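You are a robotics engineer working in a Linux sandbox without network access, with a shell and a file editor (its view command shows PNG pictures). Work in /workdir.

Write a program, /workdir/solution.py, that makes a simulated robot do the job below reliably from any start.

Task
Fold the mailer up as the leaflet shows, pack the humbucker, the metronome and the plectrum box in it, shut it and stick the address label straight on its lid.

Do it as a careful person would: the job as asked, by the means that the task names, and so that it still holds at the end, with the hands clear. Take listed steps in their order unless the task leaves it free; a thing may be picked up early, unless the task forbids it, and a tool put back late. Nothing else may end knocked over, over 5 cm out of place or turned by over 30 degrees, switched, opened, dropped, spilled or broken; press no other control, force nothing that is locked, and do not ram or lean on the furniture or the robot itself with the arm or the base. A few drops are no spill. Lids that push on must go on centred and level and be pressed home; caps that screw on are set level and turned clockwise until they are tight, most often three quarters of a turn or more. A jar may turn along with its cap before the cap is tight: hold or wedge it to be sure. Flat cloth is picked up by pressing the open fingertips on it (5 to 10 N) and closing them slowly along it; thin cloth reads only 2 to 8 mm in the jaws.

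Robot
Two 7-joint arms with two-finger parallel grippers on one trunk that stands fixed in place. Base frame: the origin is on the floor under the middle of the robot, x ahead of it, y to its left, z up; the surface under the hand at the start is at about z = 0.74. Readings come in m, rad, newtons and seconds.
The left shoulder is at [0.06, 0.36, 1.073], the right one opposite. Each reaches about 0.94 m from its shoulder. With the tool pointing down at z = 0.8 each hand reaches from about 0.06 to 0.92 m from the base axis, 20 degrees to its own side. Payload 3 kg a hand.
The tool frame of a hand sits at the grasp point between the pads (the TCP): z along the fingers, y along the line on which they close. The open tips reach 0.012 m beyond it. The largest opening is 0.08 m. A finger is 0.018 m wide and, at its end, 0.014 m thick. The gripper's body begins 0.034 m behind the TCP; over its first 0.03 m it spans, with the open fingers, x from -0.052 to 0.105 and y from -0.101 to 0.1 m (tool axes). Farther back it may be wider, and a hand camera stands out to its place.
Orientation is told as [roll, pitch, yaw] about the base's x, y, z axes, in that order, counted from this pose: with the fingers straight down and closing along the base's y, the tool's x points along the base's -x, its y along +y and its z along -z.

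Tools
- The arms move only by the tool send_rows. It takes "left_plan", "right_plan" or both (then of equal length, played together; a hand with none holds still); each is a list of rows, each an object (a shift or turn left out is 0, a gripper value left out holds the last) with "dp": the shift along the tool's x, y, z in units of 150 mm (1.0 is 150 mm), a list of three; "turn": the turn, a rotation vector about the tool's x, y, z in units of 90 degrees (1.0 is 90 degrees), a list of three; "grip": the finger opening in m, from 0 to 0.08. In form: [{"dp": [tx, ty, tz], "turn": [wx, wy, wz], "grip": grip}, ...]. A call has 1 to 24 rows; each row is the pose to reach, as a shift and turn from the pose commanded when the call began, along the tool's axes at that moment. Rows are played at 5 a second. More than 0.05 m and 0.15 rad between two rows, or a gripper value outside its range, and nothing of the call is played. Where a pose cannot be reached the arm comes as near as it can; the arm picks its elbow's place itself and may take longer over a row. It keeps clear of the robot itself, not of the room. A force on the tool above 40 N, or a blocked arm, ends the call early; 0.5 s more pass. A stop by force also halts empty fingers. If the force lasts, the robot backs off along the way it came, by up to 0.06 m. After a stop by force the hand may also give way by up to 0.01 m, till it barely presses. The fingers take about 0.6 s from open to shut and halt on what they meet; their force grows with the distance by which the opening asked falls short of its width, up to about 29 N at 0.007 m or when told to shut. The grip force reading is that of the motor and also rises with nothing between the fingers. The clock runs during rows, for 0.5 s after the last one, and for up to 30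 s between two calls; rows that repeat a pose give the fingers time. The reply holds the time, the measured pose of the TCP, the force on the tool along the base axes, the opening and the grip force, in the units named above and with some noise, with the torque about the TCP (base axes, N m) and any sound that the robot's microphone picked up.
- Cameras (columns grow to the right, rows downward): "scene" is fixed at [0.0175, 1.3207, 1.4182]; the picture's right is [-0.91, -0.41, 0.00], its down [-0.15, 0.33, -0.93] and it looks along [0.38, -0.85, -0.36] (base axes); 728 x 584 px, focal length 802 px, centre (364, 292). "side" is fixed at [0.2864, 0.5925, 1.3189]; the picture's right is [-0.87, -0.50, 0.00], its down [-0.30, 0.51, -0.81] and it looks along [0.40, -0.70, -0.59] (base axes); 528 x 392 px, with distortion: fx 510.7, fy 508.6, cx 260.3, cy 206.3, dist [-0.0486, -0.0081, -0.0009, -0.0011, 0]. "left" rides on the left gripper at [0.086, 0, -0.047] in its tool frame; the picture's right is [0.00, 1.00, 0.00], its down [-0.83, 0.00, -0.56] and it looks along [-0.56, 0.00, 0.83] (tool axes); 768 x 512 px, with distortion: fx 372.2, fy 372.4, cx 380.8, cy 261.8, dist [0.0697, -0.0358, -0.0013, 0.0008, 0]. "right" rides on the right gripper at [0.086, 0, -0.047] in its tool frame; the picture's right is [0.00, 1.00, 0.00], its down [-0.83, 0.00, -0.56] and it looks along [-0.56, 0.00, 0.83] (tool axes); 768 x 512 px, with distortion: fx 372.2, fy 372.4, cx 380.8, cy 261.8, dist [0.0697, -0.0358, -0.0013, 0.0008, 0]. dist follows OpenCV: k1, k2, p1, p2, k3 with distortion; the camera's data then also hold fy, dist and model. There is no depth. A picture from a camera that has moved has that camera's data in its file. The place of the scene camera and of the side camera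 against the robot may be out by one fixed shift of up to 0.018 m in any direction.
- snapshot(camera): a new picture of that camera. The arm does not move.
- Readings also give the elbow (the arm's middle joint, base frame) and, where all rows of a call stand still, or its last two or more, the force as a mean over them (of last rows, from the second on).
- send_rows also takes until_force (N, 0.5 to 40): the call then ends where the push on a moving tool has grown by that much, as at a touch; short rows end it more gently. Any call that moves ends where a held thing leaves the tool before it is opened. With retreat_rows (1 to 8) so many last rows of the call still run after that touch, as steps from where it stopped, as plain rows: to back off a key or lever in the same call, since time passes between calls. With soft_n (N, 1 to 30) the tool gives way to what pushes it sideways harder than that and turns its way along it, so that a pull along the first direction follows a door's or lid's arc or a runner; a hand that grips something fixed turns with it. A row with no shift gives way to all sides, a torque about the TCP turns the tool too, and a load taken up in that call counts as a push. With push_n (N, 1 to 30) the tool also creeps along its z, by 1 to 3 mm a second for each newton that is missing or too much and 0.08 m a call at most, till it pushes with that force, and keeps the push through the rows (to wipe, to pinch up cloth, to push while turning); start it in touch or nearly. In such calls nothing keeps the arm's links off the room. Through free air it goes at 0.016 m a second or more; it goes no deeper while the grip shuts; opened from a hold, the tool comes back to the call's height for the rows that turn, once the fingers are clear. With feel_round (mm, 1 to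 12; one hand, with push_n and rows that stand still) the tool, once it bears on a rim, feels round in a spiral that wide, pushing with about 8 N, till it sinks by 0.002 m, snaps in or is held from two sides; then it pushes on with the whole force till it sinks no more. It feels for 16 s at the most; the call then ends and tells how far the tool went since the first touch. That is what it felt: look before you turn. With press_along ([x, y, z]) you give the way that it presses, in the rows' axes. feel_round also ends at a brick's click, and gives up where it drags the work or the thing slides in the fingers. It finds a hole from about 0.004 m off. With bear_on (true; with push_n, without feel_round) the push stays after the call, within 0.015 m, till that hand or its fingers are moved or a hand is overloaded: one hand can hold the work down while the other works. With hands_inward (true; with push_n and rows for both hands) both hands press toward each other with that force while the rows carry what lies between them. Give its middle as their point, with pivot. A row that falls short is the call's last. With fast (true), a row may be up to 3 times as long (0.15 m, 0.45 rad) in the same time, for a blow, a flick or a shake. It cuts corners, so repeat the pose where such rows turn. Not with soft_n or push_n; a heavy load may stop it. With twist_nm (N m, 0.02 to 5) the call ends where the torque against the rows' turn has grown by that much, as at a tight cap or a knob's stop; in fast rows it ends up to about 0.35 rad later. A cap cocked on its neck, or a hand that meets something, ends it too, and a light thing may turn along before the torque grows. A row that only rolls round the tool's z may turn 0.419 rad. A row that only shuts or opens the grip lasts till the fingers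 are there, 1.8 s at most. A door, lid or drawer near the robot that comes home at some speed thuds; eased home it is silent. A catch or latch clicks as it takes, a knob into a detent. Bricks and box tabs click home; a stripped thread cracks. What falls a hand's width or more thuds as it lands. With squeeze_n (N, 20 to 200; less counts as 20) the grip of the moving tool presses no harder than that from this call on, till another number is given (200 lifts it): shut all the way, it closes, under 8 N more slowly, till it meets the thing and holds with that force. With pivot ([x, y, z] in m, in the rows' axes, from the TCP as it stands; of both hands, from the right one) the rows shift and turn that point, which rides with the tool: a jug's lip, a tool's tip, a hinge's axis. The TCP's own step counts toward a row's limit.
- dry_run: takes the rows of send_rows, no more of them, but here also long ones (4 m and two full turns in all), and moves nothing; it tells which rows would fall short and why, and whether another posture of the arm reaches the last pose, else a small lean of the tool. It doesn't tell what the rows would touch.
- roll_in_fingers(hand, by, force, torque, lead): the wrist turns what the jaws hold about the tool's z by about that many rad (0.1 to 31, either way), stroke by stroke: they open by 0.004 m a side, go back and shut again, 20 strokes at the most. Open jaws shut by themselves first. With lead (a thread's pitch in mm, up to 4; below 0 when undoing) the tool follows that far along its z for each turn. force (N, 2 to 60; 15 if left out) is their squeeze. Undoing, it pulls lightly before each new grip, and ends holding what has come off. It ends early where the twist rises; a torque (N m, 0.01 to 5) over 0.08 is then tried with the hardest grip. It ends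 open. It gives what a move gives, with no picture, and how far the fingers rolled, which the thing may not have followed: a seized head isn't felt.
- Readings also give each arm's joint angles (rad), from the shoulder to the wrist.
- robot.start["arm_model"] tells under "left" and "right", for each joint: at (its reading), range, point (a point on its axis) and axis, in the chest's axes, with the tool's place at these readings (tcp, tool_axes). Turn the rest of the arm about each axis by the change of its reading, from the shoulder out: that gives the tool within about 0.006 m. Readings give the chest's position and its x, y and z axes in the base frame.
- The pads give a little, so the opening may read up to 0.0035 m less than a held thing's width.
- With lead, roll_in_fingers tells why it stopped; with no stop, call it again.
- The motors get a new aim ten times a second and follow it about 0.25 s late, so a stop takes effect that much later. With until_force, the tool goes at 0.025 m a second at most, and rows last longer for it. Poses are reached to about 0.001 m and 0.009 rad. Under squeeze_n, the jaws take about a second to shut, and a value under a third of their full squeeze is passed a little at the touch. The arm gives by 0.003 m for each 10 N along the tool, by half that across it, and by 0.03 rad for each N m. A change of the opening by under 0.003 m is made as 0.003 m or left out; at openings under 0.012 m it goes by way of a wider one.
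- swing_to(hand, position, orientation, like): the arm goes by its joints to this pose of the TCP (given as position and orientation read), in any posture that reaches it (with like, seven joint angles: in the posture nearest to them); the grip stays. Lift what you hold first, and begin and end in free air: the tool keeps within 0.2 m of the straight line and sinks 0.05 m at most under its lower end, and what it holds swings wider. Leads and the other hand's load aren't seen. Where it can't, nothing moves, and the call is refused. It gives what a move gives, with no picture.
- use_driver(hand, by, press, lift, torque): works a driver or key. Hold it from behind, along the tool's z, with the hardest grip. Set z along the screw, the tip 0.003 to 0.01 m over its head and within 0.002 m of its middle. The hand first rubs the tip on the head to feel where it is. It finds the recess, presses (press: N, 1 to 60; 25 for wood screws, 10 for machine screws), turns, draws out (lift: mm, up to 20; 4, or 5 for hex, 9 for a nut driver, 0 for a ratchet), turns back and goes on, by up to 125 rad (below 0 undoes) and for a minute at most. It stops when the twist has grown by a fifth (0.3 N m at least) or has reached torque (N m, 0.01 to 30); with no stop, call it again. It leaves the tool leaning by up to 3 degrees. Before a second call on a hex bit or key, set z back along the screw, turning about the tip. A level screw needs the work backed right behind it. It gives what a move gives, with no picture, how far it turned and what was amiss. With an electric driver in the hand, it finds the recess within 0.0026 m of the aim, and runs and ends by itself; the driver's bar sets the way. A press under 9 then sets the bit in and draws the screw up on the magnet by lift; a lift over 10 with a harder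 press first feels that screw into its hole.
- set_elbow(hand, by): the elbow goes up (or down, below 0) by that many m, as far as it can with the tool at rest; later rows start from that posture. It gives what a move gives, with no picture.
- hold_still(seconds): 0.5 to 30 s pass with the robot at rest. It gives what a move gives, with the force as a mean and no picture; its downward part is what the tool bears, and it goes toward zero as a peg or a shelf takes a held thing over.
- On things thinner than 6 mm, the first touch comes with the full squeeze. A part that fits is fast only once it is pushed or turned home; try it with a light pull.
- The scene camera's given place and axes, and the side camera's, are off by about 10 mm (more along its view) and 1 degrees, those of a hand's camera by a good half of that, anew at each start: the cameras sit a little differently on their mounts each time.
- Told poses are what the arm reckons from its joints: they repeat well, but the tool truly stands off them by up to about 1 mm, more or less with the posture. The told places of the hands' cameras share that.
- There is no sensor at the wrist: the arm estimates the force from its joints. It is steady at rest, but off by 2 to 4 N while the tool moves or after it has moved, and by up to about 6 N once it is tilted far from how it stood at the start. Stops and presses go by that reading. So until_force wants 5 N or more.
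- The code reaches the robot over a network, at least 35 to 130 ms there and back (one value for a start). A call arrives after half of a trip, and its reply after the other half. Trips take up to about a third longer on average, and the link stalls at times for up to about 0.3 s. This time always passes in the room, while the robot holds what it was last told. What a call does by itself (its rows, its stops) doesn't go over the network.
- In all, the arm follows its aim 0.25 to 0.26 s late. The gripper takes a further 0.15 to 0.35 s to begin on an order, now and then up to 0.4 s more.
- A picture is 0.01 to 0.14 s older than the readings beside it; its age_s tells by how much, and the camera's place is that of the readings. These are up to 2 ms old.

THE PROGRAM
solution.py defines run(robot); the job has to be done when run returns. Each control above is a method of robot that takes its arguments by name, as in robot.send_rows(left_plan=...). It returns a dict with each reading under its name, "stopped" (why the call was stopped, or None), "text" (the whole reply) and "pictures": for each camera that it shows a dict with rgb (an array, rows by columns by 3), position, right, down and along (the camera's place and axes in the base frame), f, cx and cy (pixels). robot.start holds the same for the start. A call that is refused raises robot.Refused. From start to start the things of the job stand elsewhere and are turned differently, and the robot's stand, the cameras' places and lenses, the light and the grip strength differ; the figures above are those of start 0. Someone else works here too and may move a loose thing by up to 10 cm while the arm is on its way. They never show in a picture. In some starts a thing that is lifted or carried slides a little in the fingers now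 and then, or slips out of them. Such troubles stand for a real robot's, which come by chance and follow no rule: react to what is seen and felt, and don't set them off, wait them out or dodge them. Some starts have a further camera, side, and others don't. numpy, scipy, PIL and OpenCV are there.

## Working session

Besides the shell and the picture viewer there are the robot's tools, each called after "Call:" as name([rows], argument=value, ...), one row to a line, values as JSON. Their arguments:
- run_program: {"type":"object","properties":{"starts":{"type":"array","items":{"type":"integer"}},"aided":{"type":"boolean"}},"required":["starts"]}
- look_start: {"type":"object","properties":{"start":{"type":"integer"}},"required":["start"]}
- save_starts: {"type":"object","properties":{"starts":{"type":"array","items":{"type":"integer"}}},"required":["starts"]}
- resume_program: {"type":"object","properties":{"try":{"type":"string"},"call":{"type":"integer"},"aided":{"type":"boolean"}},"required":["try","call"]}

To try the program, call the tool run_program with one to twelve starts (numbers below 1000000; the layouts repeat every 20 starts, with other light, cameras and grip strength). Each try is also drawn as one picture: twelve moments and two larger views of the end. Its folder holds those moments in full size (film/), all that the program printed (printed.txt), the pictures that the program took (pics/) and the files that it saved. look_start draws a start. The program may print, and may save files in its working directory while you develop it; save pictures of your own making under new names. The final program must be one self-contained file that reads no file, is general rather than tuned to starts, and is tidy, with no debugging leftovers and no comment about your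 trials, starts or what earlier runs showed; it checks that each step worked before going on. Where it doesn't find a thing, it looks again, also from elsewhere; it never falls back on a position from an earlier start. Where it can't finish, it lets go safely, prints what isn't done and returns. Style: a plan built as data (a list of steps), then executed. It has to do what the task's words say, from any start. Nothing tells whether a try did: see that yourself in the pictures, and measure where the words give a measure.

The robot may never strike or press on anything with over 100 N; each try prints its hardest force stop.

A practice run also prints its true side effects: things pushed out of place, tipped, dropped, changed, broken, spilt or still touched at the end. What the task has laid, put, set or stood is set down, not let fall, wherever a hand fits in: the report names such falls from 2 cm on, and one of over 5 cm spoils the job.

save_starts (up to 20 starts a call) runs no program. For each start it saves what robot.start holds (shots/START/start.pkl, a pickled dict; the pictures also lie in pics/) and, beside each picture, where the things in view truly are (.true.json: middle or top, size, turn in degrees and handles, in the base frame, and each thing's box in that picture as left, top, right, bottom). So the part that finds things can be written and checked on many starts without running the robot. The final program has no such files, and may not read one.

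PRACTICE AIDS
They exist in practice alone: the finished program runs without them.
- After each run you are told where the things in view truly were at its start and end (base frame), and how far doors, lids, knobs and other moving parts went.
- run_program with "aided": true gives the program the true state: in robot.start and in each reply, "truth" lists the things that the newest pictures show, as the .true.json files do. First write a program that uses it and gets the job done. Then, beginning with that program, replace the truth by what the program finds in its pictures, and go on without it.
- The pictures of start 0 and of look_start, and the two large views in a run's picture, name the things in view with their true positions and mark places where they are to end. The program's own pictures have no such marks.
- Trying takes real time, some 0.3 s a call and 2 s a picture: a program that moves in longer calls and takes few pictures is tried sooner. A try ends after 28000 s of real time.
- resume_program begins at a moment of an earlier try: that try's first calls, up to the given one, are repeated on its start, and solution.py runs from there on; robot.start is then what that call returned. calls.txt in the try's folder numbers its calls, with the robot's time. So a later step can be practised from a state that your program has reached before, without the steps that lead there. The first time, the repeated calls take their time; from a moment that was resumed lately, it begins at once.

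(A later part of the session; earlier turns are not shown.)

View /workdir/v/m.png

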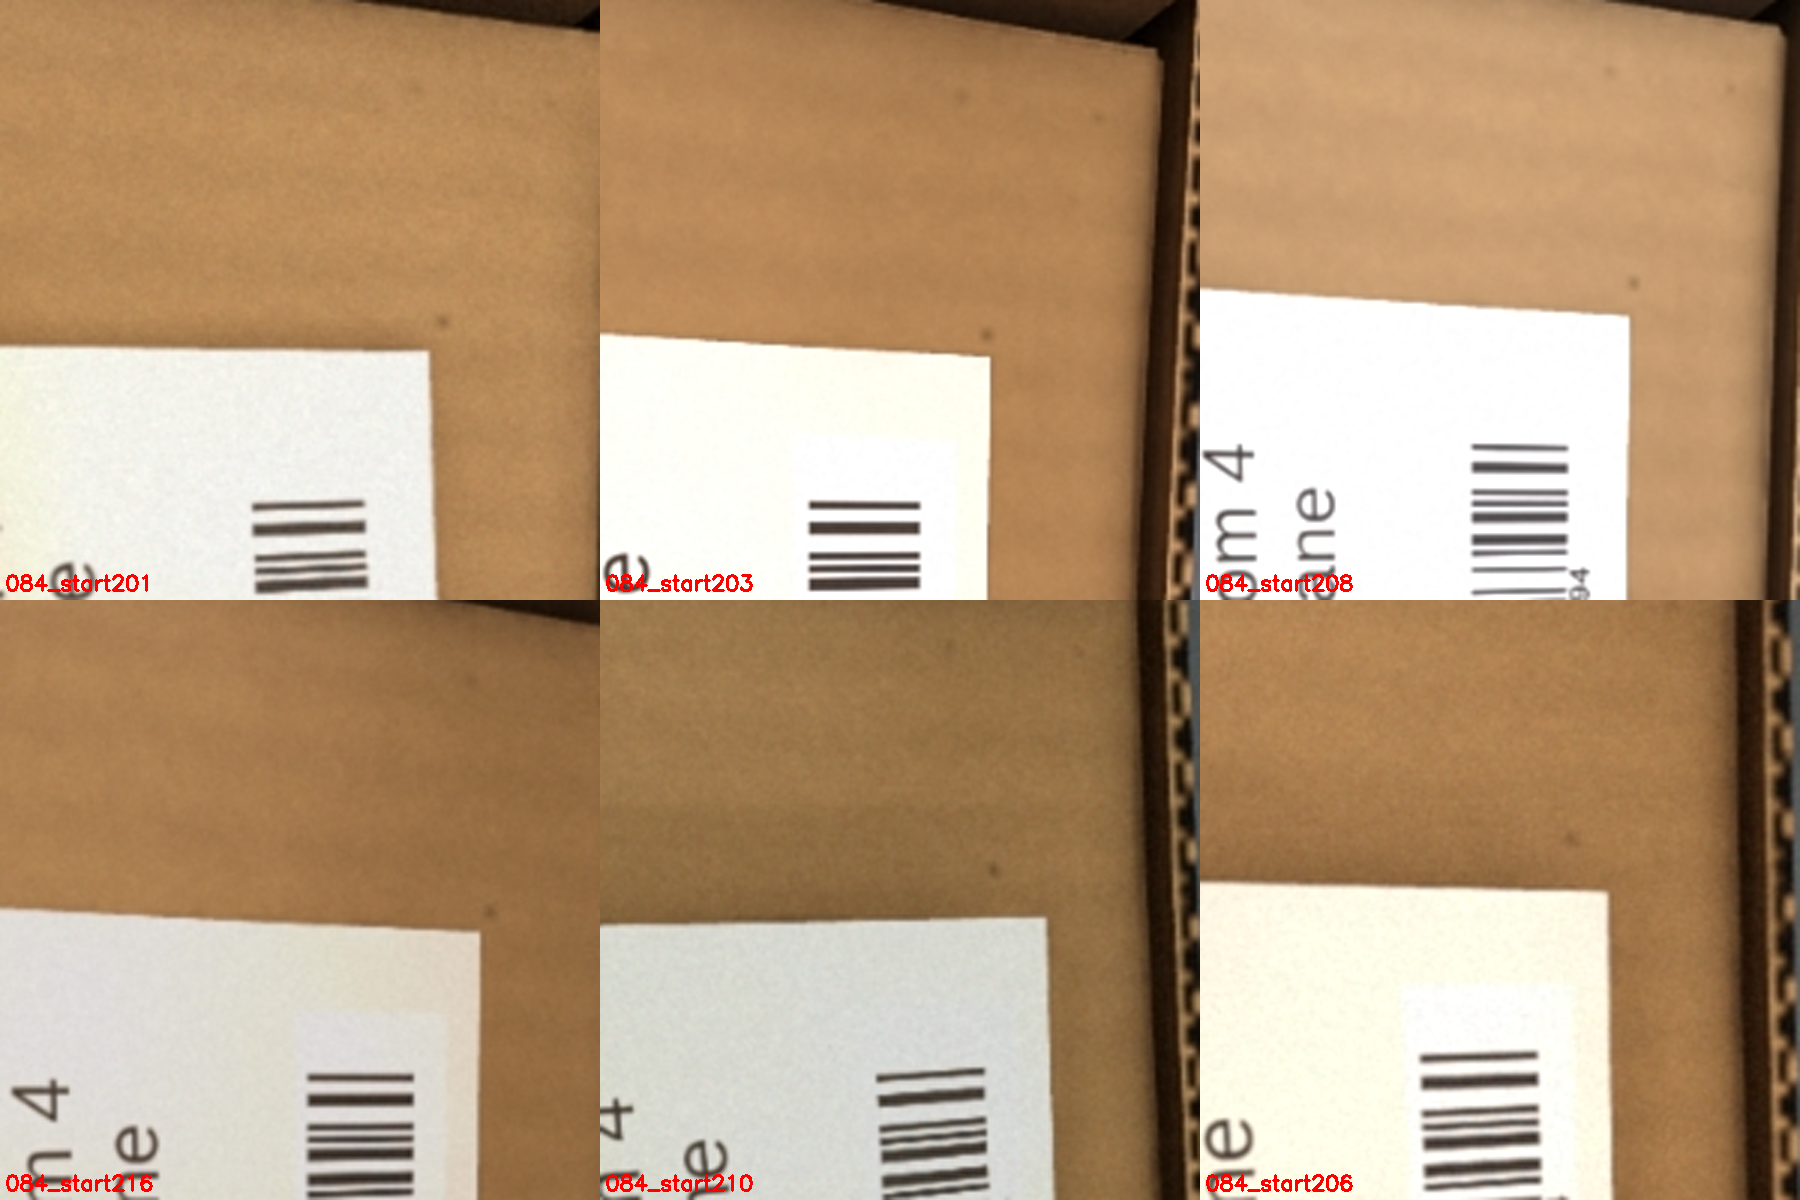

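```bash
cd /workdir && wc -l src/* && cat src/a_geometry.py src/b_arms.py
```

```text
  109 src/a_geometry.py
  181 src/b_arms.py
   97 src/c_model.py
  274 src/d_eyes.py
  117 src/e_job.py
  384 src/f_bench.py
  326 src/g_fold.py
  199 src/h_pack.py
  129 src/i_label.py
   69 src/j_plan.py
   16 src/x_click.py
   78 src/x_dev.py
    5 src/x_exp.py
    5 src/x_label.py
   15 src/x_lock.py
   27 src/x_slip.py
   10 src/x_survey.py
 2041 total
"""Fold a roll-end mailer, pack three things in it, shut it and label it.

Lengths are in mm and angles in degrees, except where they go to or come from the robot.
The mailer's frame has its origin under the middle of its floor: u runs along the front wall
(to the right, seen from the front), v towards the lid and z up.
"""
import itertools
import math
import re
from collections import namedtuple
from contextlib import contextmanager, suppress
from functools import partial

import cv2
import numpy as np
from scipy.optimize import least_squares
from scipy.spatial.transform import Rotation

HANDS = ("left", "right")
TABLE_Z = 740.0
TIP = 12.0                      # how far the fingertips reach beyond the TCP
DOWN = np.diag([-1.0, 1.0, -1.0])

Pose = namedtuple("Pose", "p R grip", defaults=(None,))


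class Trouble(Exception):
    """A step did not go as it should."""


# ---------------------------------------------------------------- geometry

def vec(*values):
    return np.array(values, float)


def unit(angle):
    return vec(math.cos(math.radians(angle)), math.sin(math.radians(angle)))


def bearing(d):
    return math.degrees(math.atan2(d[1], d[0]))


def wrap(angle, period=360):
    return (angle + period / 2) % period - period / 2


def turn(axis, angle=1.0):
    """Rotation by angle about axis, whose length scales the angle."""
    return cv2.Rodrigues(np.asarray(axis, float) * math.radians(angle))[0]


def spin(angle):
    return turn((0, 0, 1), angle)


def rotvec(R):
    return Rotation.from_matrix(R).as_rotvec()


def blend(table, x):
    """Interpolate the columns of a table at the value x of its first one."""
    table = np.array(table, float)
    return [np.interp(x, table[:, 0], column) for column in table[:, 1:].T]


def swivel(pose, centre, axis, angle):
    Q = turn(axis, angle)
    return Pose(centre + Q @ (pose.p - centre), Q @ pose.R, pose.grip)


def raised(pose, height):
    return pose._replace(p=pose.p + vec(0, 0, height))


class Frame:
    """A place on the table. With side -1 it is mirrored: u then counts to the left."""

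    def __init__(self, x, y, yaw, side=1):
        self.x, self.y, self.yaw, self.side = x, y, yaw, side
        self.origin, self.axes = vec(x, y, TABLE_Z), spin(yaw)
        self.hand, self.other = HANDS[::-side]

    def seen_from(self, side):
        return Frame(self.x, self.y, self.yaw, side)

    def point(self, u, v, z):
        return self.origin + self.axes @ vec(self.side * u, v, z)

    def local(self, p):
        return (np.asarray(p) - self.origin) @ self.axes * (self.side, 1, 1)

    def at(self, point, camera, lean=0, to=0, x=0, y=0, back=0, grip=None):
        """The pose that puts a point of the fingertips' plane (x, y in the tool) on point.

        The camera's side of the hand faces the bearing camera, the hand leans by lean towards
        the bearing to, and it is drawn back along its fingers by back.
        """
        if self.side < 0:
            camera, to = 180 - camera, 180 - to
        R = self.axes @ turn((*unit(to + 90), 0), lean) @ spin(camera + 180) @ DOWN
        return Pose(self.point(*point) - R @ vec(x, self.side * y, TIP + back), R, grip)


def robot_frame(side):
    """The robot's own place, as a frame: u counts out to that side and v ahead."""
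    return Frame(0, 0, -90, side)


# ---------------------------------------------------------------- arms

# Arm postures: joint angles of an arm that points straight ahead with its hand unturned.
POSTURES = {
    "upright": (0.3, 0.4, -0.3, 2.3, 0.0, 0.8, 0.0),
    "lean back": (-0.6, 0.4, 0.6, 2.6, -1.9, 0.55, 1.9),
    "lean in": (0.0, 0.4, 0.0, 2.5, -1.6, 0.6, 1.6),
    "lean out": (0.9, 0.5, -0.7, 2.4, 1.7, 0.4, -1.7),
}
SHOULDER = vec(60, -360, 1073)


def split(R, hand):
    """An orientation as a lean vector and a heading within the wrist's range, in rad."""
    up = -R[:, 2]
    axis = vec(-up[1], up[0], 0)
    size = np.linalg.norm(axis)
    lean = axis * math.atan2(size, up[2]) / max(size, 1e-9)
    level = cv2.Rodrigues(-lean)[0] @ R @ DOWN
    side = 1 if hand == "right" else -1
    heading = (side * math.atan2(level[1, 0], level[0, 0]) + 2.2) % (2 * math.pi) - 2.2
    return np.append(lean, side * heading)


def join(parts):
    return cv2.Rodrigues(parts[:3])[0] @ spin(math.degrees(parts[3])) @ DOWN


def skeleton(model, angles):
    """The tool's pose and the places of the joints, in the chest's frame (m), at these joint angles."""
    R, shift, joints = np.eye(3), np.zeros(3), []
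    for at, point, axis, angle in zip(model["at"], model["point"], model["axis"], angles):
        joints.append(R @ point + shift)
        Q = turn(R @ axis, math.degrees(angle - at))
        R, shift = Q @ R, Q @ (shift - joints[-1]) + joints[-1]
    return Pose(R @ model["tcp"] + shift, R @ np.transpose(model["tool_axes"])), np.array(joints)


class Arms:
    """Moves the hands through poses given in the base frame."""

    def __init__(self, robot):
        self.robot, self.reading, self.clicked = robot, robot.start, False
        self.aim = {hand: self.pose(hand) for hand in HANDS}

    def call(self, control, **arguments):
        try:
            reply = getattr(self.robot, control)(**arguments)
        except self.robot.Refused as refusal:
            raise Trouble(f"{control} was refused: {refusal}") from None
        if "left_position" in reply:
            self.reading = reply
        self.clicked |= "click" in reply["text"]
        return reply

    def pose(self, hand):
        R = Rotation.from_euler("xyz", self.reading[hand + "_orientation"]).as_matrix()
        return Pose(vec(*self.reading[hand + "_position"]) * 1000, R @ DOWN)

    def force(self, hand):
        return vec(*self.reading[hand + "_ft_force"])

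    def opening(self, hand):
        return self.reading[hand + "_gripper_width"] * 1000

    def sync(self, *hands):
        self.aim.update({hand: self.pose(hand) for hand in hands})

    def wait(self, seconds):
        self.call("hold_still", seconds=seconds)

    def rows(self, paths, step):
        """Cut the paths into rows of equal number that the arms can play."""
        rows = {hand: [] for hand in paths}
        last = {hand: self.aim[hand] for hand in paths}
        for i in range(max(map(len, paths.values()))):
            goal = {hand: path[min(i, len(path) - 1)] for hand, path in paths.items()}
            start = {hand: split(last[hand].R, hand) for hand in paths}
            change = {hand: split(goal[hand].R, hand) - start[hand] for hand in paths}
            count = math.ceil(max(
                max(np.linalg.norm(goal[hand].p - last[hand].p) / step,
                    np.linalg.norm(change[hand]) / 0.12,
                    np.linalg.norm(rotvec(last[hand].R.T @ goal[hand].R)) / 0.12)
                for hand in paths) - 1e-6)
            for t in np.linspace(0, 1, max(count, 1) + 1)[1:]:
                for hand in paths:
                    p = last[hand].p + (goal[hand].p - last[hand].p) * t
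                    rows[hand].append(Pose(p, join(start[hand] + change[hand] * t), goal[hand].grip))
            last = goal
        return rows

    def plan(self, hand, poses):
        p, R, _ = self.aim[hand]
        plan = []
        for pose in poses:
            row = {"dp": (R.T @ (pose.p - p) / 150).tolist(),
                   "turn": (rotvec(R.T @ pose.R) / (math.pi / 2)).tolist()}
            if pose.grip is not None:
                row["grip"] = float(np.clip(pose.grip, 0, 80)) / 1000
            plan.append(row)
        return plan

    def both(self, paths, step=30, **options):
        """Play a path for each hand named. Tells whether a touch that was asked for ended it."""
        rows = self.rows(paths, step)
        while any(rows.values()):
            plans = {hand + "_plan": self.plan(hand, poses[:24]) for hand, poses in rows.items()}
            reply = self.call("send_rows", **plans, **options)
            stopped = reply["stopped"] or ""
            if "left the tool" in stopped:
                done = int(re.search(r"row (\d+)", reply["text"]).group(1)) - 1
                count = len(next(iter(rows.values())))
                rows = {hand: rows.get(hand, [self.aim[hand]] * count)[done:] for hand in HANDS}
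                self.sync(*HANDS)
                rows = self.rows(rows, step)
                continue
            for hand, poses in rows.items():
                self.aim[hand] = poses[:24][-1]._replace(grip=None)
                del poses[:24]
            if stopped or "out of reach" in reply["text"]:
                self.sync(*paths)
                if "as much as was asked" in stopped:
                    return True
                raise Trouble(stopped or "a pose is out of reach")
        return False

    def go(self, hand, *poses, **options):
        return self.both({hand: poses}, **options)

    def grip(self, hand, opening):
        self.go(hand, self.aim[hand]._replace(grip=opening))

    def pinch(self, hand, card):
        self.grip(hand, 0)
        if not 1.2 < self.opening(hand) < 5:
            raise Trouble(card + " is not in the fingers")

    def joints_for(self, hand, pose, posture):
        """Joint angles like the posture's that reach the pose, off their limits and with the elbow kept in."""
        model, side = self.robot.start["arm_model"][hand], 1 if hand == "right" else -1
        low, high = np.transpose(model["range"])
        azimuth = math.radians(bearing(pose.p[:2] * (1, side) - SHOULDER[:2]))
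        like = POSTURES[posture] + vec(azimuth, 0, 0, 0, 0, 0, azimuth - side * split(pose.R, hand)[3])

        def misfit(angles):
            tool, joints = skeleton(model, angles)
            return np.hstack([300 * (tool.p - (pose.p - (0, 0, SHOULDER[2])) / 1000), 100 * rotvec(tool.R @ pose.R.T),
                              2 * np.maximum(0.35 - np.minimum(angles - low, high - angles), 0),
                              30 * np.maximum(-0.39 - side * joints[2:4, 1], 0), 0.3 * (angles - like)])

        return least_squares(misfit, np.clip(like, low + 0.1, high - 0.1), bounds=(low, high), max_nfev=40).x

    def swing(self, hand, pose, posture="upright"):
        """Go to a pose in free air by the joints, to end in the posture named."""
        like = self.joints_for(hand, pose, posture)
        other = HANDS[hand == "left"]
        for _ in range(3):
            stopped = self.call("swing_to", hand=hand, position=(pose.p / 1000).tolist(), like=like.tolist(),
                                orientation=Rotation.from_matrix(pose.R @ DOWN).as_euler("xyz").tolist())["stopped"]
            if not stopped:
                break
            aim = self.aim[other]
            self.sync(*HANDS)
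            if "left the tool" not in stopped:
                raise Trouble(stopped)
            self.go(other, aim)
        self.wait(0.5)
        self.sync(hand)
        self.go(hand, pose)

    def travel(self, hand, pose):
        """Go to a pose high over the bench. Rows let the elbow wander, so wide turns are swung."""
        if np.linalg.norm(rotvec(self.aim[hand].R.T @ pose.R)) < 0.5:
            self.go(hand, pose, step=45)
            off = self.reading[hand + "_joint angles"] - self.joints_for(hand, pose, "upright")
            if self.reading[hand + "_elbow"][1] > -0.4 and np.abs(off).max() < 0.8:
                return
        self.swing(hand, pose)
```

```bash
cd /workdir && cat src/e_job.py src/f_bench.py
```

```text
# ---------------------------------------------------------------- the state of the job

class Room:
    """A map of how far each spot of the bench is from anything in the way."""

    CELL = 4
    SPOTS = np.insert(np.mgrid[100:1000:CELL, -700:700:CELL], 2, TABLE_Z, 0).transpose(1, 2, 0).astype(float)

    def __init__(self, blocked):
        self.blocked = blocked
        outside, inside = (cv2.distanceTransform(np.uint8(mask), cv2.DIST_L2, 5) for mask in (~blocked, blocked))
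        self.distance = np.minimum(outside - inside, 250) * self.CELL

    @classmethod
    def cells(cls, points):
        return (points - cls.SPOTS[0, 0])[..., 1::-1] / cls.CELL

    @classmethod
    def under(cls, solids):
        mask = np.zeros(cls.SPOTS.shape[:2], np.uint8)
        for solid in solids:
            cv2.fillConvexPoly(mask, cv2.convexHull(np.int32(cls.cells(solid) + 0.5)), 1)
        return mask > 0

    def with_(self, solids):
        return Room(self.blocked | self.under(solids))

    def crowding(self, points, places, margin):
        """For each place of a shape, how deep its points come into the margin round what is in the way."""
        x, y, yaw = vec(*places).T[..., None]
        spots = (points[:, 0] + 1j * points[:, 1]) * np.exp(1j * np.radians(yaw)) + x + 1j * y
        spots = np.dstack([spots.real, spots.imag, 0 * spots.real])
        return np.maximum(margin - sample(self.distance, self.cells(spots)), 0).max(1)


class Job:
    """The robot and what it knows of the bench."""

    def __init__(self, robot):
        self.arms = Arms(robot)
        self.cameras = {}
        self.place, self.angles = None, {}      # of the mailer
        self.items, self.label = {}, None       # where they were last seen
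        self.edge, self.sites = None, {}
        self.room = self.bulky = None           # all that is in the way, and the bulky part of it
        self.locked = set()                     # the creases that tabs hold
        self.packed, self.labelled = set(), False

    def box(self, side=1):
        return Frame(*self.place, side)

    def view(self, hand):
        picture = self.arms.call("snapshot", camera=hand)["pictures"][hand]
        if hand not in self.cameras:
            self.cameras[hand] = Camera(picture)
        return View(self.cameras[hand], picture, self.arms.opening(hand))

    def views_from(self, poses):
        for hand, pose in poses.items():
            self.arms.travel(hand, pose)
        self.arms.wait(0.5)
        return [self.view(hand) for hand in poses]

    def match(self, views, changed):
        """The mailer's best fit to the views: as expected, with other angles at the creases changed, or moved."""
        loose = [name for name in self.angles if name in SPRINGY or name in changed]
        fits = [fit_mailer(views, self.place, self.angles, loose)]
        if fits[0][2] < 0.86:
            for place in (fits[0][0], find_mailer(views, self.place, (126, 126, 45), self.angles)):
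                fits.append(fit_mailer(views, place, find_angles(views, place, self.angles, changed), loose))
        return max(fits, key=lambda fit: fit[2])

    def look(self, *changed):
        """Find the mailer from both ends."""
        views, changed = [], [name for name in changed if name not in self.locked]
        self.angles = {**dict.fromkeys(changed, 0), **self.angles}
        for ahead, height, enough in ((0, 230, 0.8), (-70, 300, 0.77), (60, 340, 0.68)):
            ends = [Frame(*self.place[:2], -90, side) for side in (-1, 1)]
            views += self.views_from({end.hand: station(end, ahead, height) for end in ends})
            place, angles, share = self.match(views, changed)
            if share > enough:
                moved = np.hypot(*(place - self.place)[:2]) > 60
                self.place, self.angles = place, angles
                return self.look(*changed) if moved else None
        raise Trouble("the mailer does not look as it should")

    def glance(self, hand):
        """Check on the mailer and its lid from where that hand waits. Tells whether it has stayed in place."""
        place, angles, share = self.match([self.view(hand)], ["lid"])
        stayed = np.linalg.norm((place - self.place) * (1, 1, 2)) < 12
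        if share > 0.5:
            self.angles["lid"] = angles["lid"]
            self.place = self.place if stayed else place
        return share > 0.5 and stayed

    def back_off(self):
        """Let go gently and take both hands up and away, as far as each will go."""
        arms = self.arms
        for hand in HANDS:
            with suppress(Trouble):
                arms.sync(hand)
                pose = arms.aim[hand]
                back = pose._replace(p=pose.p - 60 * pose.R[:, 2])
                arms.go(hand, raised(pose, 3)._replace(grip=arms.opening(hand) + 45))
                arms.go(hand, raised(back, 10), raised(back, max(1000 - back.p[2], 10)), step=15)
        for side in (-1, 1, -1):
            with suppress(Trouble):
                arms.swing(robot_frame(side).hand, robot_frame(side).at((240, 480, 290), -90, grip=80))


def station(end, ahead=0, height=230):
    """Where a hand waits and looks, beside its end of the mailer."""
    pose = end.at((200, ahead, height), 0, grip=80)
    pose.p[0] = max(pose.p[0], 450)
    return pose


# ---------------------------------------------------------------- making room and laying out the blank

# Views of the bench: fingertips, bearing of the camera, lean and its bearing, in the robot's frame.
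SURVEY = [((200, 430, 330), -90, 18, 90), ((230, 560, 300), -160, 0, 0), ((170, 450, 190), -50, 0, 0),
          ((170, 520, 260), 0, 0, 0), ((190, 560, 290), 70, 0, 0)]
SECOND_SURVEY = [((330, 560, 330), -90, 10, 90), ((130, 600, 300), -60, 0, 0),
                 ((300, 450, 290), 0, 20, 180), ((260, 640, 290), 40, 0, 0)]
OVERHANG = 75                   # the floor's middle lies this far in from the edge while the lid is levered up
SKIM = 1.8                      # height of fingertips that catch the flat blank's edge and stay off the table
GRIP_Z, CARRY_Z = 5, 36         # height of the fingertips as they take an item, and as they carry it
MIDDLE = vec(0, 36, 0)          # the blank turns about this point
BLANK = fringe(folded({}), 1, count=90)

# For each stage: where the mailer best stands, and the oblongs round it that it and the hands sweep
# at the height of the items and at the height of the bulky things.
Site = namedtuple("Site", "x y low high")
END_LOW = [(-352, 105, -62, 10), (-292, 105, 10, 55), (-300, -100, 55, 110), (-312, -115, 110, 146), (-186, -125, 146, 183)]
END_HIGH = [(-365, 212, -110, 60), (-230, 200, -165, -110), (-312, -100, 60, 148), (-240, -125, 148, 225)]
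SITES = {
    "front": Site(None, 40, [(-212, 212, -105, 105), (-130, 205, 105, 270)], [(-316, 212, -105, 105), (-130, 233, 105, 280)]),
    "left": Site(510, 10, END_LOW + [(105, 212, -62, 62)], END_HIGH),
    "right": Site(510, 120, *([(-u1, -u0, v0, v1) for u0, u1, v0, v1 in areas] for areas in (END_LOW, END_HIGH))),
    "packing": Site(510, 60, [(-105, 105, -55, 55)], [(-260, 260, -110, 130), (-230, 230, 130, 185)]),
}


def patches(areas):
    return [prism(oblong(*area), 0, 0) for area in areas]


def carpet(length, width):
    """Points all over an oblong."""
    return np.insert(np.mgrid[-0.5:0.5:7j, -0.5:0.5:7j].reshape(2, -1).T * (length, width), 2, 0, 1)


def item_at(name, place, margin=0):
    return placed(block(ITEMS[name].length + 2 * margin, ITEMS[name].width + 2 * margin, 0, 0), *place)


def neighbours(job, name):
    return [item_at(other, place) for other, place in job.items.items() if other != name]


def survey(job):
    """Look round, set the cameras right by the blank, and find everything."""
    views = []
    for poses in (SURVEY, SECOND_SURVEY):
        for pose in poses:
            views += job.views_from({robot_frame(side).hand: robot_frame(side).at(*pose, grip=80) for side in (-1, 1)})
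        place = find_mailer(views[:2] + views[-4:-2], (520, -30, 0), (240, 250, 180), {})
        job.place, share = calibrate(views, [job.cameras[hand] for hand in HANDS], place)
        job.items = {name: find_item(views[::2], name, (560, 200), (320, 260)) for name in ITEMS}
        job.label = find_feeder(views[1::2], (520, -360, -90), (260, 200, 90))
        if share > 0.5 and job.label is not None and all(place is not None for place in job.items.values()):
            break
    else:
        raise Trouble("not everything of the job is in sight")
    job.edge = find_edge(views)
    map_bench(job, views)


def map_bench(job, views):
    """Note what is in the way, and choose the sites."""
    clear, seen = (sum(view.read(colour, Room.SPOTS) for view in views) for colour in ("table", "seen"))
    loose = Room.under(mailer_at(job.place, {}) + [item_at(name, place, 16) for name, place in job.items.items()])
    free = morph(loose, cv2.MORPH_DILATE, 5)
    free |= (clear > 0.55 * seen + 0.1) | (Room.SPOTS[..., 0] < job.edge + 12)
    taken = ~free | Room.under([placed(FEEDER, *job.label)])
    job.room = Room(morph(taken, cv2.MORPH_CLOSE, 15))
    job.bulky = Room(morph(morph(taken, cv2.MORPH_CLOSE, 3), cv2.MORPH_OPEN, 9))
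    for name, site in SITES.items():
        best = vec(site.x or job.edge + OVERHANG, site.y, -90)
        places = grid(best, (55 if site.x else 0, 70, 0), (5, 5, 1))
        places = places[places[:, 0] > job.edge + 68]
        low, high = (fringe(patches(areas), 1, count=140) for areas in (site.low, site.high))
        cost = 2 * job.room.crowding(low, places, 5) + 6 * job.bulky.crowding(high, places, 10)
        job.sites[name] = places[np.argmin(cost + np.linalg.norm(places - best, axis=1))]


def find_feeder(views, centre, reach):
    """The place of the label that the feeder holds out."""
    return find_label(views, centre, reach, FEEDER_TOP, [("dark", vec((-30, 50, 75), (0, 70, 75), (30, 50, 75)))])


def routes(job, goal):
    """Ways of the blank to goal, the least crowded first: it is shifted, turned and shifted again."""
    start, end = (vec(*placed(MIDDLE, *place)[:2], place[2]) for place in (job.place, goal))
    angle = wrap(end[2] - start[2])
    ways = []
    for angle in [angle] + [angle - math.copysign(360, angle)] * int(abs(angle) > 130):
        for via in [start, end, *grid((max(job.edge + 180, 480), 0, 0), (60, 100, 0), (20, 20, 1))]:
            stops = vec(start, (*via[:2], start[2]), (*via[:2], start[2] + angle), (*end[:2], start[2] + angle))
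            lengths = np.linalg.norm(np.diff(stops, axis=0) * (1, 1, 3), axis=1)
            way = np.vstack([np.linspace(a, b, math.ceil(length / 14) + 1)[1:] for a, b, length in zip(stops, stops[1:], lengths)])
            way = vec(*[(*placed(-MIDDLE, *place)[:2], place[2]) for place in way])
            cramped = max(430 - via[0], job.edge + 130 - via[0], 0) * abs(angle) / 4
            ways.append((np.sum(job.room.crowding(BLANK, way, 25) ** 2) + lengths.sum() + cramped, way))
    return [way for _, way in sorted(ways, key=lambda way: way[0])]


def cage(place, corner, headings, z, gap):
    """Poses with the fingertips, all but shut, in two opposite corners between an ear and a side wall.

    The signs in corner tell which of them the right hand takes.
    """
    poses = {}
    for side, hand in zip((-1, 1), HANDS):
        c, s = np.abs(unit(side * headings[hand] - 90 - place[2]))
        tip = side * vec(*corner) * (142.2 + 16.5 * c + 9 * s + gap, 52.8 + 9 * c + 16.5 * s + gap)
        x, y, _ = Frame(*place).point(*tip, 0)
        poses[hand] = robot_frame(side).at((-side * y, x, z), headings[hand] - 90, grip=5)
    return poses


def cage_reach(job, way, corner, heading, margin):
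    """For each hand, how many places of the way it can follow with that heading."""
    poses = [cage(place, corner, dict.fromkeys(HANDS, heading), 0, 6) for place in way]
    left, right = (vec(*[pose[hand].p[:2] for pose in poses]) for hand in HANDS)
    counts = {}
    for side, hand, tips in zip((-1, 1), HANDS, (left, right)):
        x, y = (tips * (1, side) - SHOULDER[:2]).T
        fits = (left - right)[:, 1] > 50
        inset = tips[:, 0] - job.edge       # a tip that has left the table must not run into its edge
        fits &= (np.minimum.accumulate(inset) > -6) | (inset < -19) | (np.diff(inset, prepend=inset[0]) <= 0)
        fits &= (np.hypot(x, y) > 295) & (x > 170) & (np.degrees(np.arctan2(y, x)) - heading < 106)
        fits &= job.bulky.crowding(HAND, np.insert(tips, 2, 180 + side * heading, 1), margin) == 0
        counts[hand] = np.append(fits, False).argmin()
    return counts


def next_leg(job, goal):
    """The hold that takes the blank farthest on its way, and that part of the way."""
    ways, legs = routes(job, goal)[:10], []
    for margin, way in itertools.product((4, -2, -8), ways):
        way = [job.place, *way]
        for corner in ((1, -1), (1, 1), (-1, 1), (-1, -1)):
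            reach = {heading: cage_reach(job, way, corner, heading, margin) for heading in (0, 90, -90, 45, -45)}
            count = min(max(counts[hand] for counts in reach.values()) for hand in HANDS)
            headings = {hand: next(heading for heading in reach if reach[heading][hand] >= count) for hand in HANDS}
            legs.append((corner, headings, way[:count]))
        if any(len(leg[2]) >= min(4, len(way)) for leg in legs):
            break
    return max(legs, key=lambda leg: len(leg[2]))


def lay_out_blank(job):
    """Move the flat blank between two fingertips until it lies square at the table's edge."""
    arms = job.arms

    def move(*stages, **options):
        poses = [cage(place, corner, headings, z, gap) for place, z, gap in stages]
        arms.both({hand: [pose[hand] for pose in poses] for hand in HANDS}, **options)

    job.look()
    goal = job.sites["front"]
    for _ in range(10):
        if blank_is_laid_out(job):
            return
        corner, headings, way = next_leg(job, goal)
        if len(way) < 2:
            raise Trouble("there is no room for the hands at the blank")
        move((way[0], 90, 6), (way[0], 10, 6), (way[0], 3.5, 6), step=45)
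        move((way[0], SKIM, 6), step=0.8)
        move(*[(place, SKIM, 0.8) for place in way], step=14, until_force=16)
        job.place = reached = min(way, key=lambda place: sum(
            np.linalg.norm(pose.p - arms.aim[hand].p) for hand, pose in cage(place, corner, headings, SKIM, 0.8).items()))
        move(*[(reached, SKIM, 6)] * 3, (reached, 12, 6), (reached, 120, 6))
        job.look()
        if np.allclose(reached[:2], goal[:2]):
            lag = reached - job.place
            goal = job.sites["front"] + np.clip((*lag[:2], wrap(lag[2])), -4, 4)


def blank_is_laid_out(job):
    x, y, yaw = job.place - job.sites["front"]
    return abs(x) < 3.5 and abs(y) < 8 and abs(wrap(yaw)) < 2.2


def over(place, z, shift=0, grip=None):
    """The left hand over an item, to close across it, with the fingertips at z.

    Close to the shoulder the hand can only point down when it is low, so higher up it keeps farther out.
    """
    pose = Frame(*place).at((0, 0, z), 180, x=-shift, grip=grip)
    out = pose.p[:2] - SHOULDER[:2] * (1, -1)
    pose.p[:2] += out * max(np.interp(z, (CARRY_Z, 80), (0, 300)) / np.linalg.norm(out) - 1, 0)
    return pose


def in_reach(places):
    """Which of these places the left hand can stand over."""
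    return (np.linalg.norm(places[:, :2] * (1, -1) - SHOULDER[:2], axis=1) > 320) & (np.abs(places[:, 2] + 30) < 110)


def hand_room(job):
    """What the left hand's body has to keep clear of while it handles the items."""
    return job.bulky.with_([placed(solid, *job.sites["packing"]) for solid in patches([(-135, 135, 35, 100), (-100, 100, -55, 55)])])


def present_room(job):
    return hand_room(job) if job.locked else job.bulky


def grasps(place):
    """The item's place, named with each turn that the wrist can take it in."""
    x, y, yaw = place
    return vec(*[(x, y, angle) for angle in (yaw % 180 - 180, yaw % 180) if -150 < angle < 82] or [(x, y, yaw % 180)])


def grasp(room, place):
    places = grasps(place)
    return places[np.argmin(room.crowding(HAND, places + (0, 0, 180), 15) + np.abs(places[:, 2] + 30) / 50)]


def sight(job, name):
    """Find an item from straight above. Where it is no longer there, look round for it."""
    room, left = present_room(job), robot_frame(-1)
    for _ in range(3):
        place = grasp(room, job.items[name])
        x, y, _ = place
        stances = [over(place, 170, grip=80), left.at((max(y, 150), min(x, 700), 300), -40, grip=80),
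                   left.at((220, 520, 330), -90, grip=80), left.at((300, 520, 300), 20, grip=80)]
        for stance, reach in zip(stances, (130, 130, 320, 320)):
            found = find_item(job.views_from({"left": stance}), name, (x, y), (reach, reach))
            if found is not None:
                break
        else:
            break
        job.items[name] = grasp(room, found)
        if stance is stances[0] and np.hypot(*(found - place)[:2]) < 40:
            return
    if found is None:
        raise Trouble(f"the {name} is not in sight")


def draw_clear(job, name):
    """Take an item the other way round and slide it to where the hand fits across it."""
    arms, item, place, room = job.arms, ITEMS[name], job.items[name], present_room(job)
    turned, shifts = grasp(room, place + (0, 0, 90)), grid((0, 0, 0), (90, 90, 0), (10, 10, 1))
    others = job.room.with_(neighbours(job, name) + mailer_at(job.place, job.angles))
    cost = sum(room.crowding(HAND, stand + shifts + (0, 0, 180), 12) for stand in (place, turned))
    cost += others.crowding(carpet(item.length, item.width + 52), place + shifts, 10)
    cost += 50 * ~in_reach((place + shifts) * (1, 1, 0))
    shift = shifts[np.argmin(10 * cost + np.linalg.norm(shifts, axis=1))]
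    arms.travel("left", over(turned, 170, grip=item.length + 20))
    arms.go("left", over(turned, 80), over(turned, CARRY_Z), step=45)
    if not arms.go("left", over(turned, 11), step=3, until_force=8):
        arms.grip("left", 0)
        arms.go("left", over(turned, 14), over(turned + shift, 14), over(turned + shift, 11.5), step=10)
        arms.grip("left", arms.opening("left") + 14)
        job.items[name] = place + shift


def pick(job, name, shift):
    """Close the fingers on an item, shift from its middle towards the camera.

    Where there is little room for the hand straight above, it stands aside and the fingers sweep the item under it.
    """
    arms, width, blocked = job.arms, ITEMS[name].width, False
    asides = np.linspace(-1, 1, 13) * min(12, (72 - width) / 2)
    for attempt in range(6):
        rise(arms)
        sight(job, name)
        if job.locked and (np.abs(job.box().local(job.items[name])[:2]) < (100, 55)).all():
            raise Trouble(f"the {name} lies on or in the box")
        stands = job.items[name] + np.outer(asides, (*unit(job.items[name][2] + 90), 0))
        crowding = present_room(job).crowding(HAND, stands + (0, 0, 180), 6)
        crowding += Room(Room.under(neighbours(job, name))).crowding(carpet(18, width + 52), [job.items[name]], 8)
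        best = np.argmin(crowding + np.abs(asides) / 4)
        if blocked or crowding[best] > 4 and attempt < 2:
            draw_clear(job, name)
            blocked = False
            continue
        place = stands[best]
        arms.go("left", over(place, 80, shift, width + 18 + 2 * abs(asides[best])), over(place, CARRY_Z, shift), step=45)
        blocked = arms.go("left", over(place, GRIP_Z, shift), step=3, until_force=8)
        if not blocked:
            arms.grip("left", 0)
            if holds(job, name):
                job.items[name] = place
                return
            arms.grip("left", max(arms.opening("left"), width) + 14)
    raise Trouble(f"the {name} could not be picked up")


def holds(job, name):
    return abs(job.arms.opening("left") - ITEMS[name].width + 1) < 5


def hand_place(arms):
    pose = arms.aim["left"]
    return vec(*pose.p[:2], math.degrees(split(pose.R, "left")[3]))


def rise(arms):
    """Take the left hand up from the items."""
    z = arms.aim["left"].p[2] - TIP - TABLE_Z
    if z < 160:
        arms.go("left", *[over(hand_place(arms), height) for height in (CARRY_Z, 80, 170) if height > z], step=45)


def low_way(job, name, goal):
    """The item's way to the goal, by the spot that keeps it and the hand clearest."""
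    start = job.items[name]
    lid = Room(Room.under([solid for solid in mailer_at(job.place, job.angles) if solid[:, 2].max() > TABLE_Z + 70]))
    others = Room(Room.under(neighbours(job, name)))

    def cost(via):
        places = np.vstack([np.linspace(start, via, 10), np.linspace(via, goal, 10)]) + (0, 0, 180)
        length = np.linalg.norm(np.diff(places, axis=0), axis=1).sum()
        return length + np.sum(job.bulky.crowding(HAND, places, 10) / 2 + lid.crowding(HAND, places, 30) ** 2
                               + job.bulky.crowding(carpet(70, 90), places, 15) ** 2
                               + others.crowding(carpet(ITEMS[name].length, ITEMS[name].width), places, 10)
                               + np.maximum(job.edge + 40 - places[:, 0], 0))

    vias = grid((*(start + goal)[:2] / 2, -30), (100, 100, 100), (20, 20, 25))
    return [start, min([(start + goal) / 2, *vias[in_reach(vias)]], key=cost), goal]


def carry(job, name, shift, goal):
    """Pick an item up and carry it low to the goal. Tells whether it is still in the fingers."""
    pick(job, name, shift)
    for place in low_way(job, name, goal):
        job.arms.go("left", over(place, CARRY_Z, shift))
        if not holds(job, name):
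            job.items[name] = (job.items[name] + place) / 2
            return False
        job.items[name] = place
    return True


def put_down(job, name):
    """Lower what the left hand still holds onto the table, and let go."""
    arms = job.arms
    if arms.opening("left") > 10:
        arms.go("left", over(hand_place(arms), GRIP_Z - 0.5), step=3, until_force=8)
    arms.grip("left", max(arms.opening("left"), ITEMS[name].width) + 14)
    rise(arms)


def hindrance(job, name, places):
    """How far an item at each of these places would be in the way, or hard to get at later."""
    item, sites = ITEMS[name], job.sites
    needed = [placed(solid, *sites[site]) for site in SITES for solid in patches(SITES[site].low)]
    needed += [solid for stop in routes(job, sites["front"])[0][::2] for solid in mailer_at(stop, {})]
    needed.append(np.vstack([placed(block(424, 110, 0, 0), *sites[site]) for site in ("front", "left")]))
    return (Room(Room.under(needed)).crowding(carpet(item.length, item.width), places, 12)
            + hand_room(job).crowding(HAND, places + (0, 0, 180), 8))


def parking(job, name):
    """The best place for an item to wait."""
    item, place = ITEMS[name], job.items[name]
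    places = grid((570, 290, -30), (260, 130, 95), (10, 10, 22.5))
    places = places[(places[:, 0] > job.edge + 60) & in_reach(places)]
    room = job.room.with_(neighbours(job, name) + mailer_at(job.place, {}))
    cost = hindrance(job, name, places) + room.crowding(carpet(item.length, item.width), places, 10)
    cost += room.crowding(carpet(20, item.width + 52), places, 8)
    fingers = [placed(block(20, ITEMS[other].width + 52, 0, 0), *job.items[other]) for other in ITEMS if other != name]
    cost += Room(Room.under(fingers)).crowding(carpet(item.length, item.width), places, 10)
    return places[np.argmin(40 * cost + np.linalg.norm((places - place)[:, :2], axis=1) + np.maximum(places[:, 0] - 740, 0) * 2)]


def in_the_way(job, name):
    return hindrance(job, name, grasps(job.items[name])).min()


def room_is_made(job):
    return all(in_the_way(job, name) < 16 for name in ITEMS)


def make_room(job):
    """Move the items that lie where the blank or the hands will go."""
    for name in sorted(ITEMS, key=lambda name: -job.items[name][0]):
        for _ in range(6):
            if in_the_way(job, name) <= 6:
                break
            arrived = carry(job, name, 0, parking(job, name))
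            put_down(job, name)
            sight(job, name)
            if arrived:
                break
```

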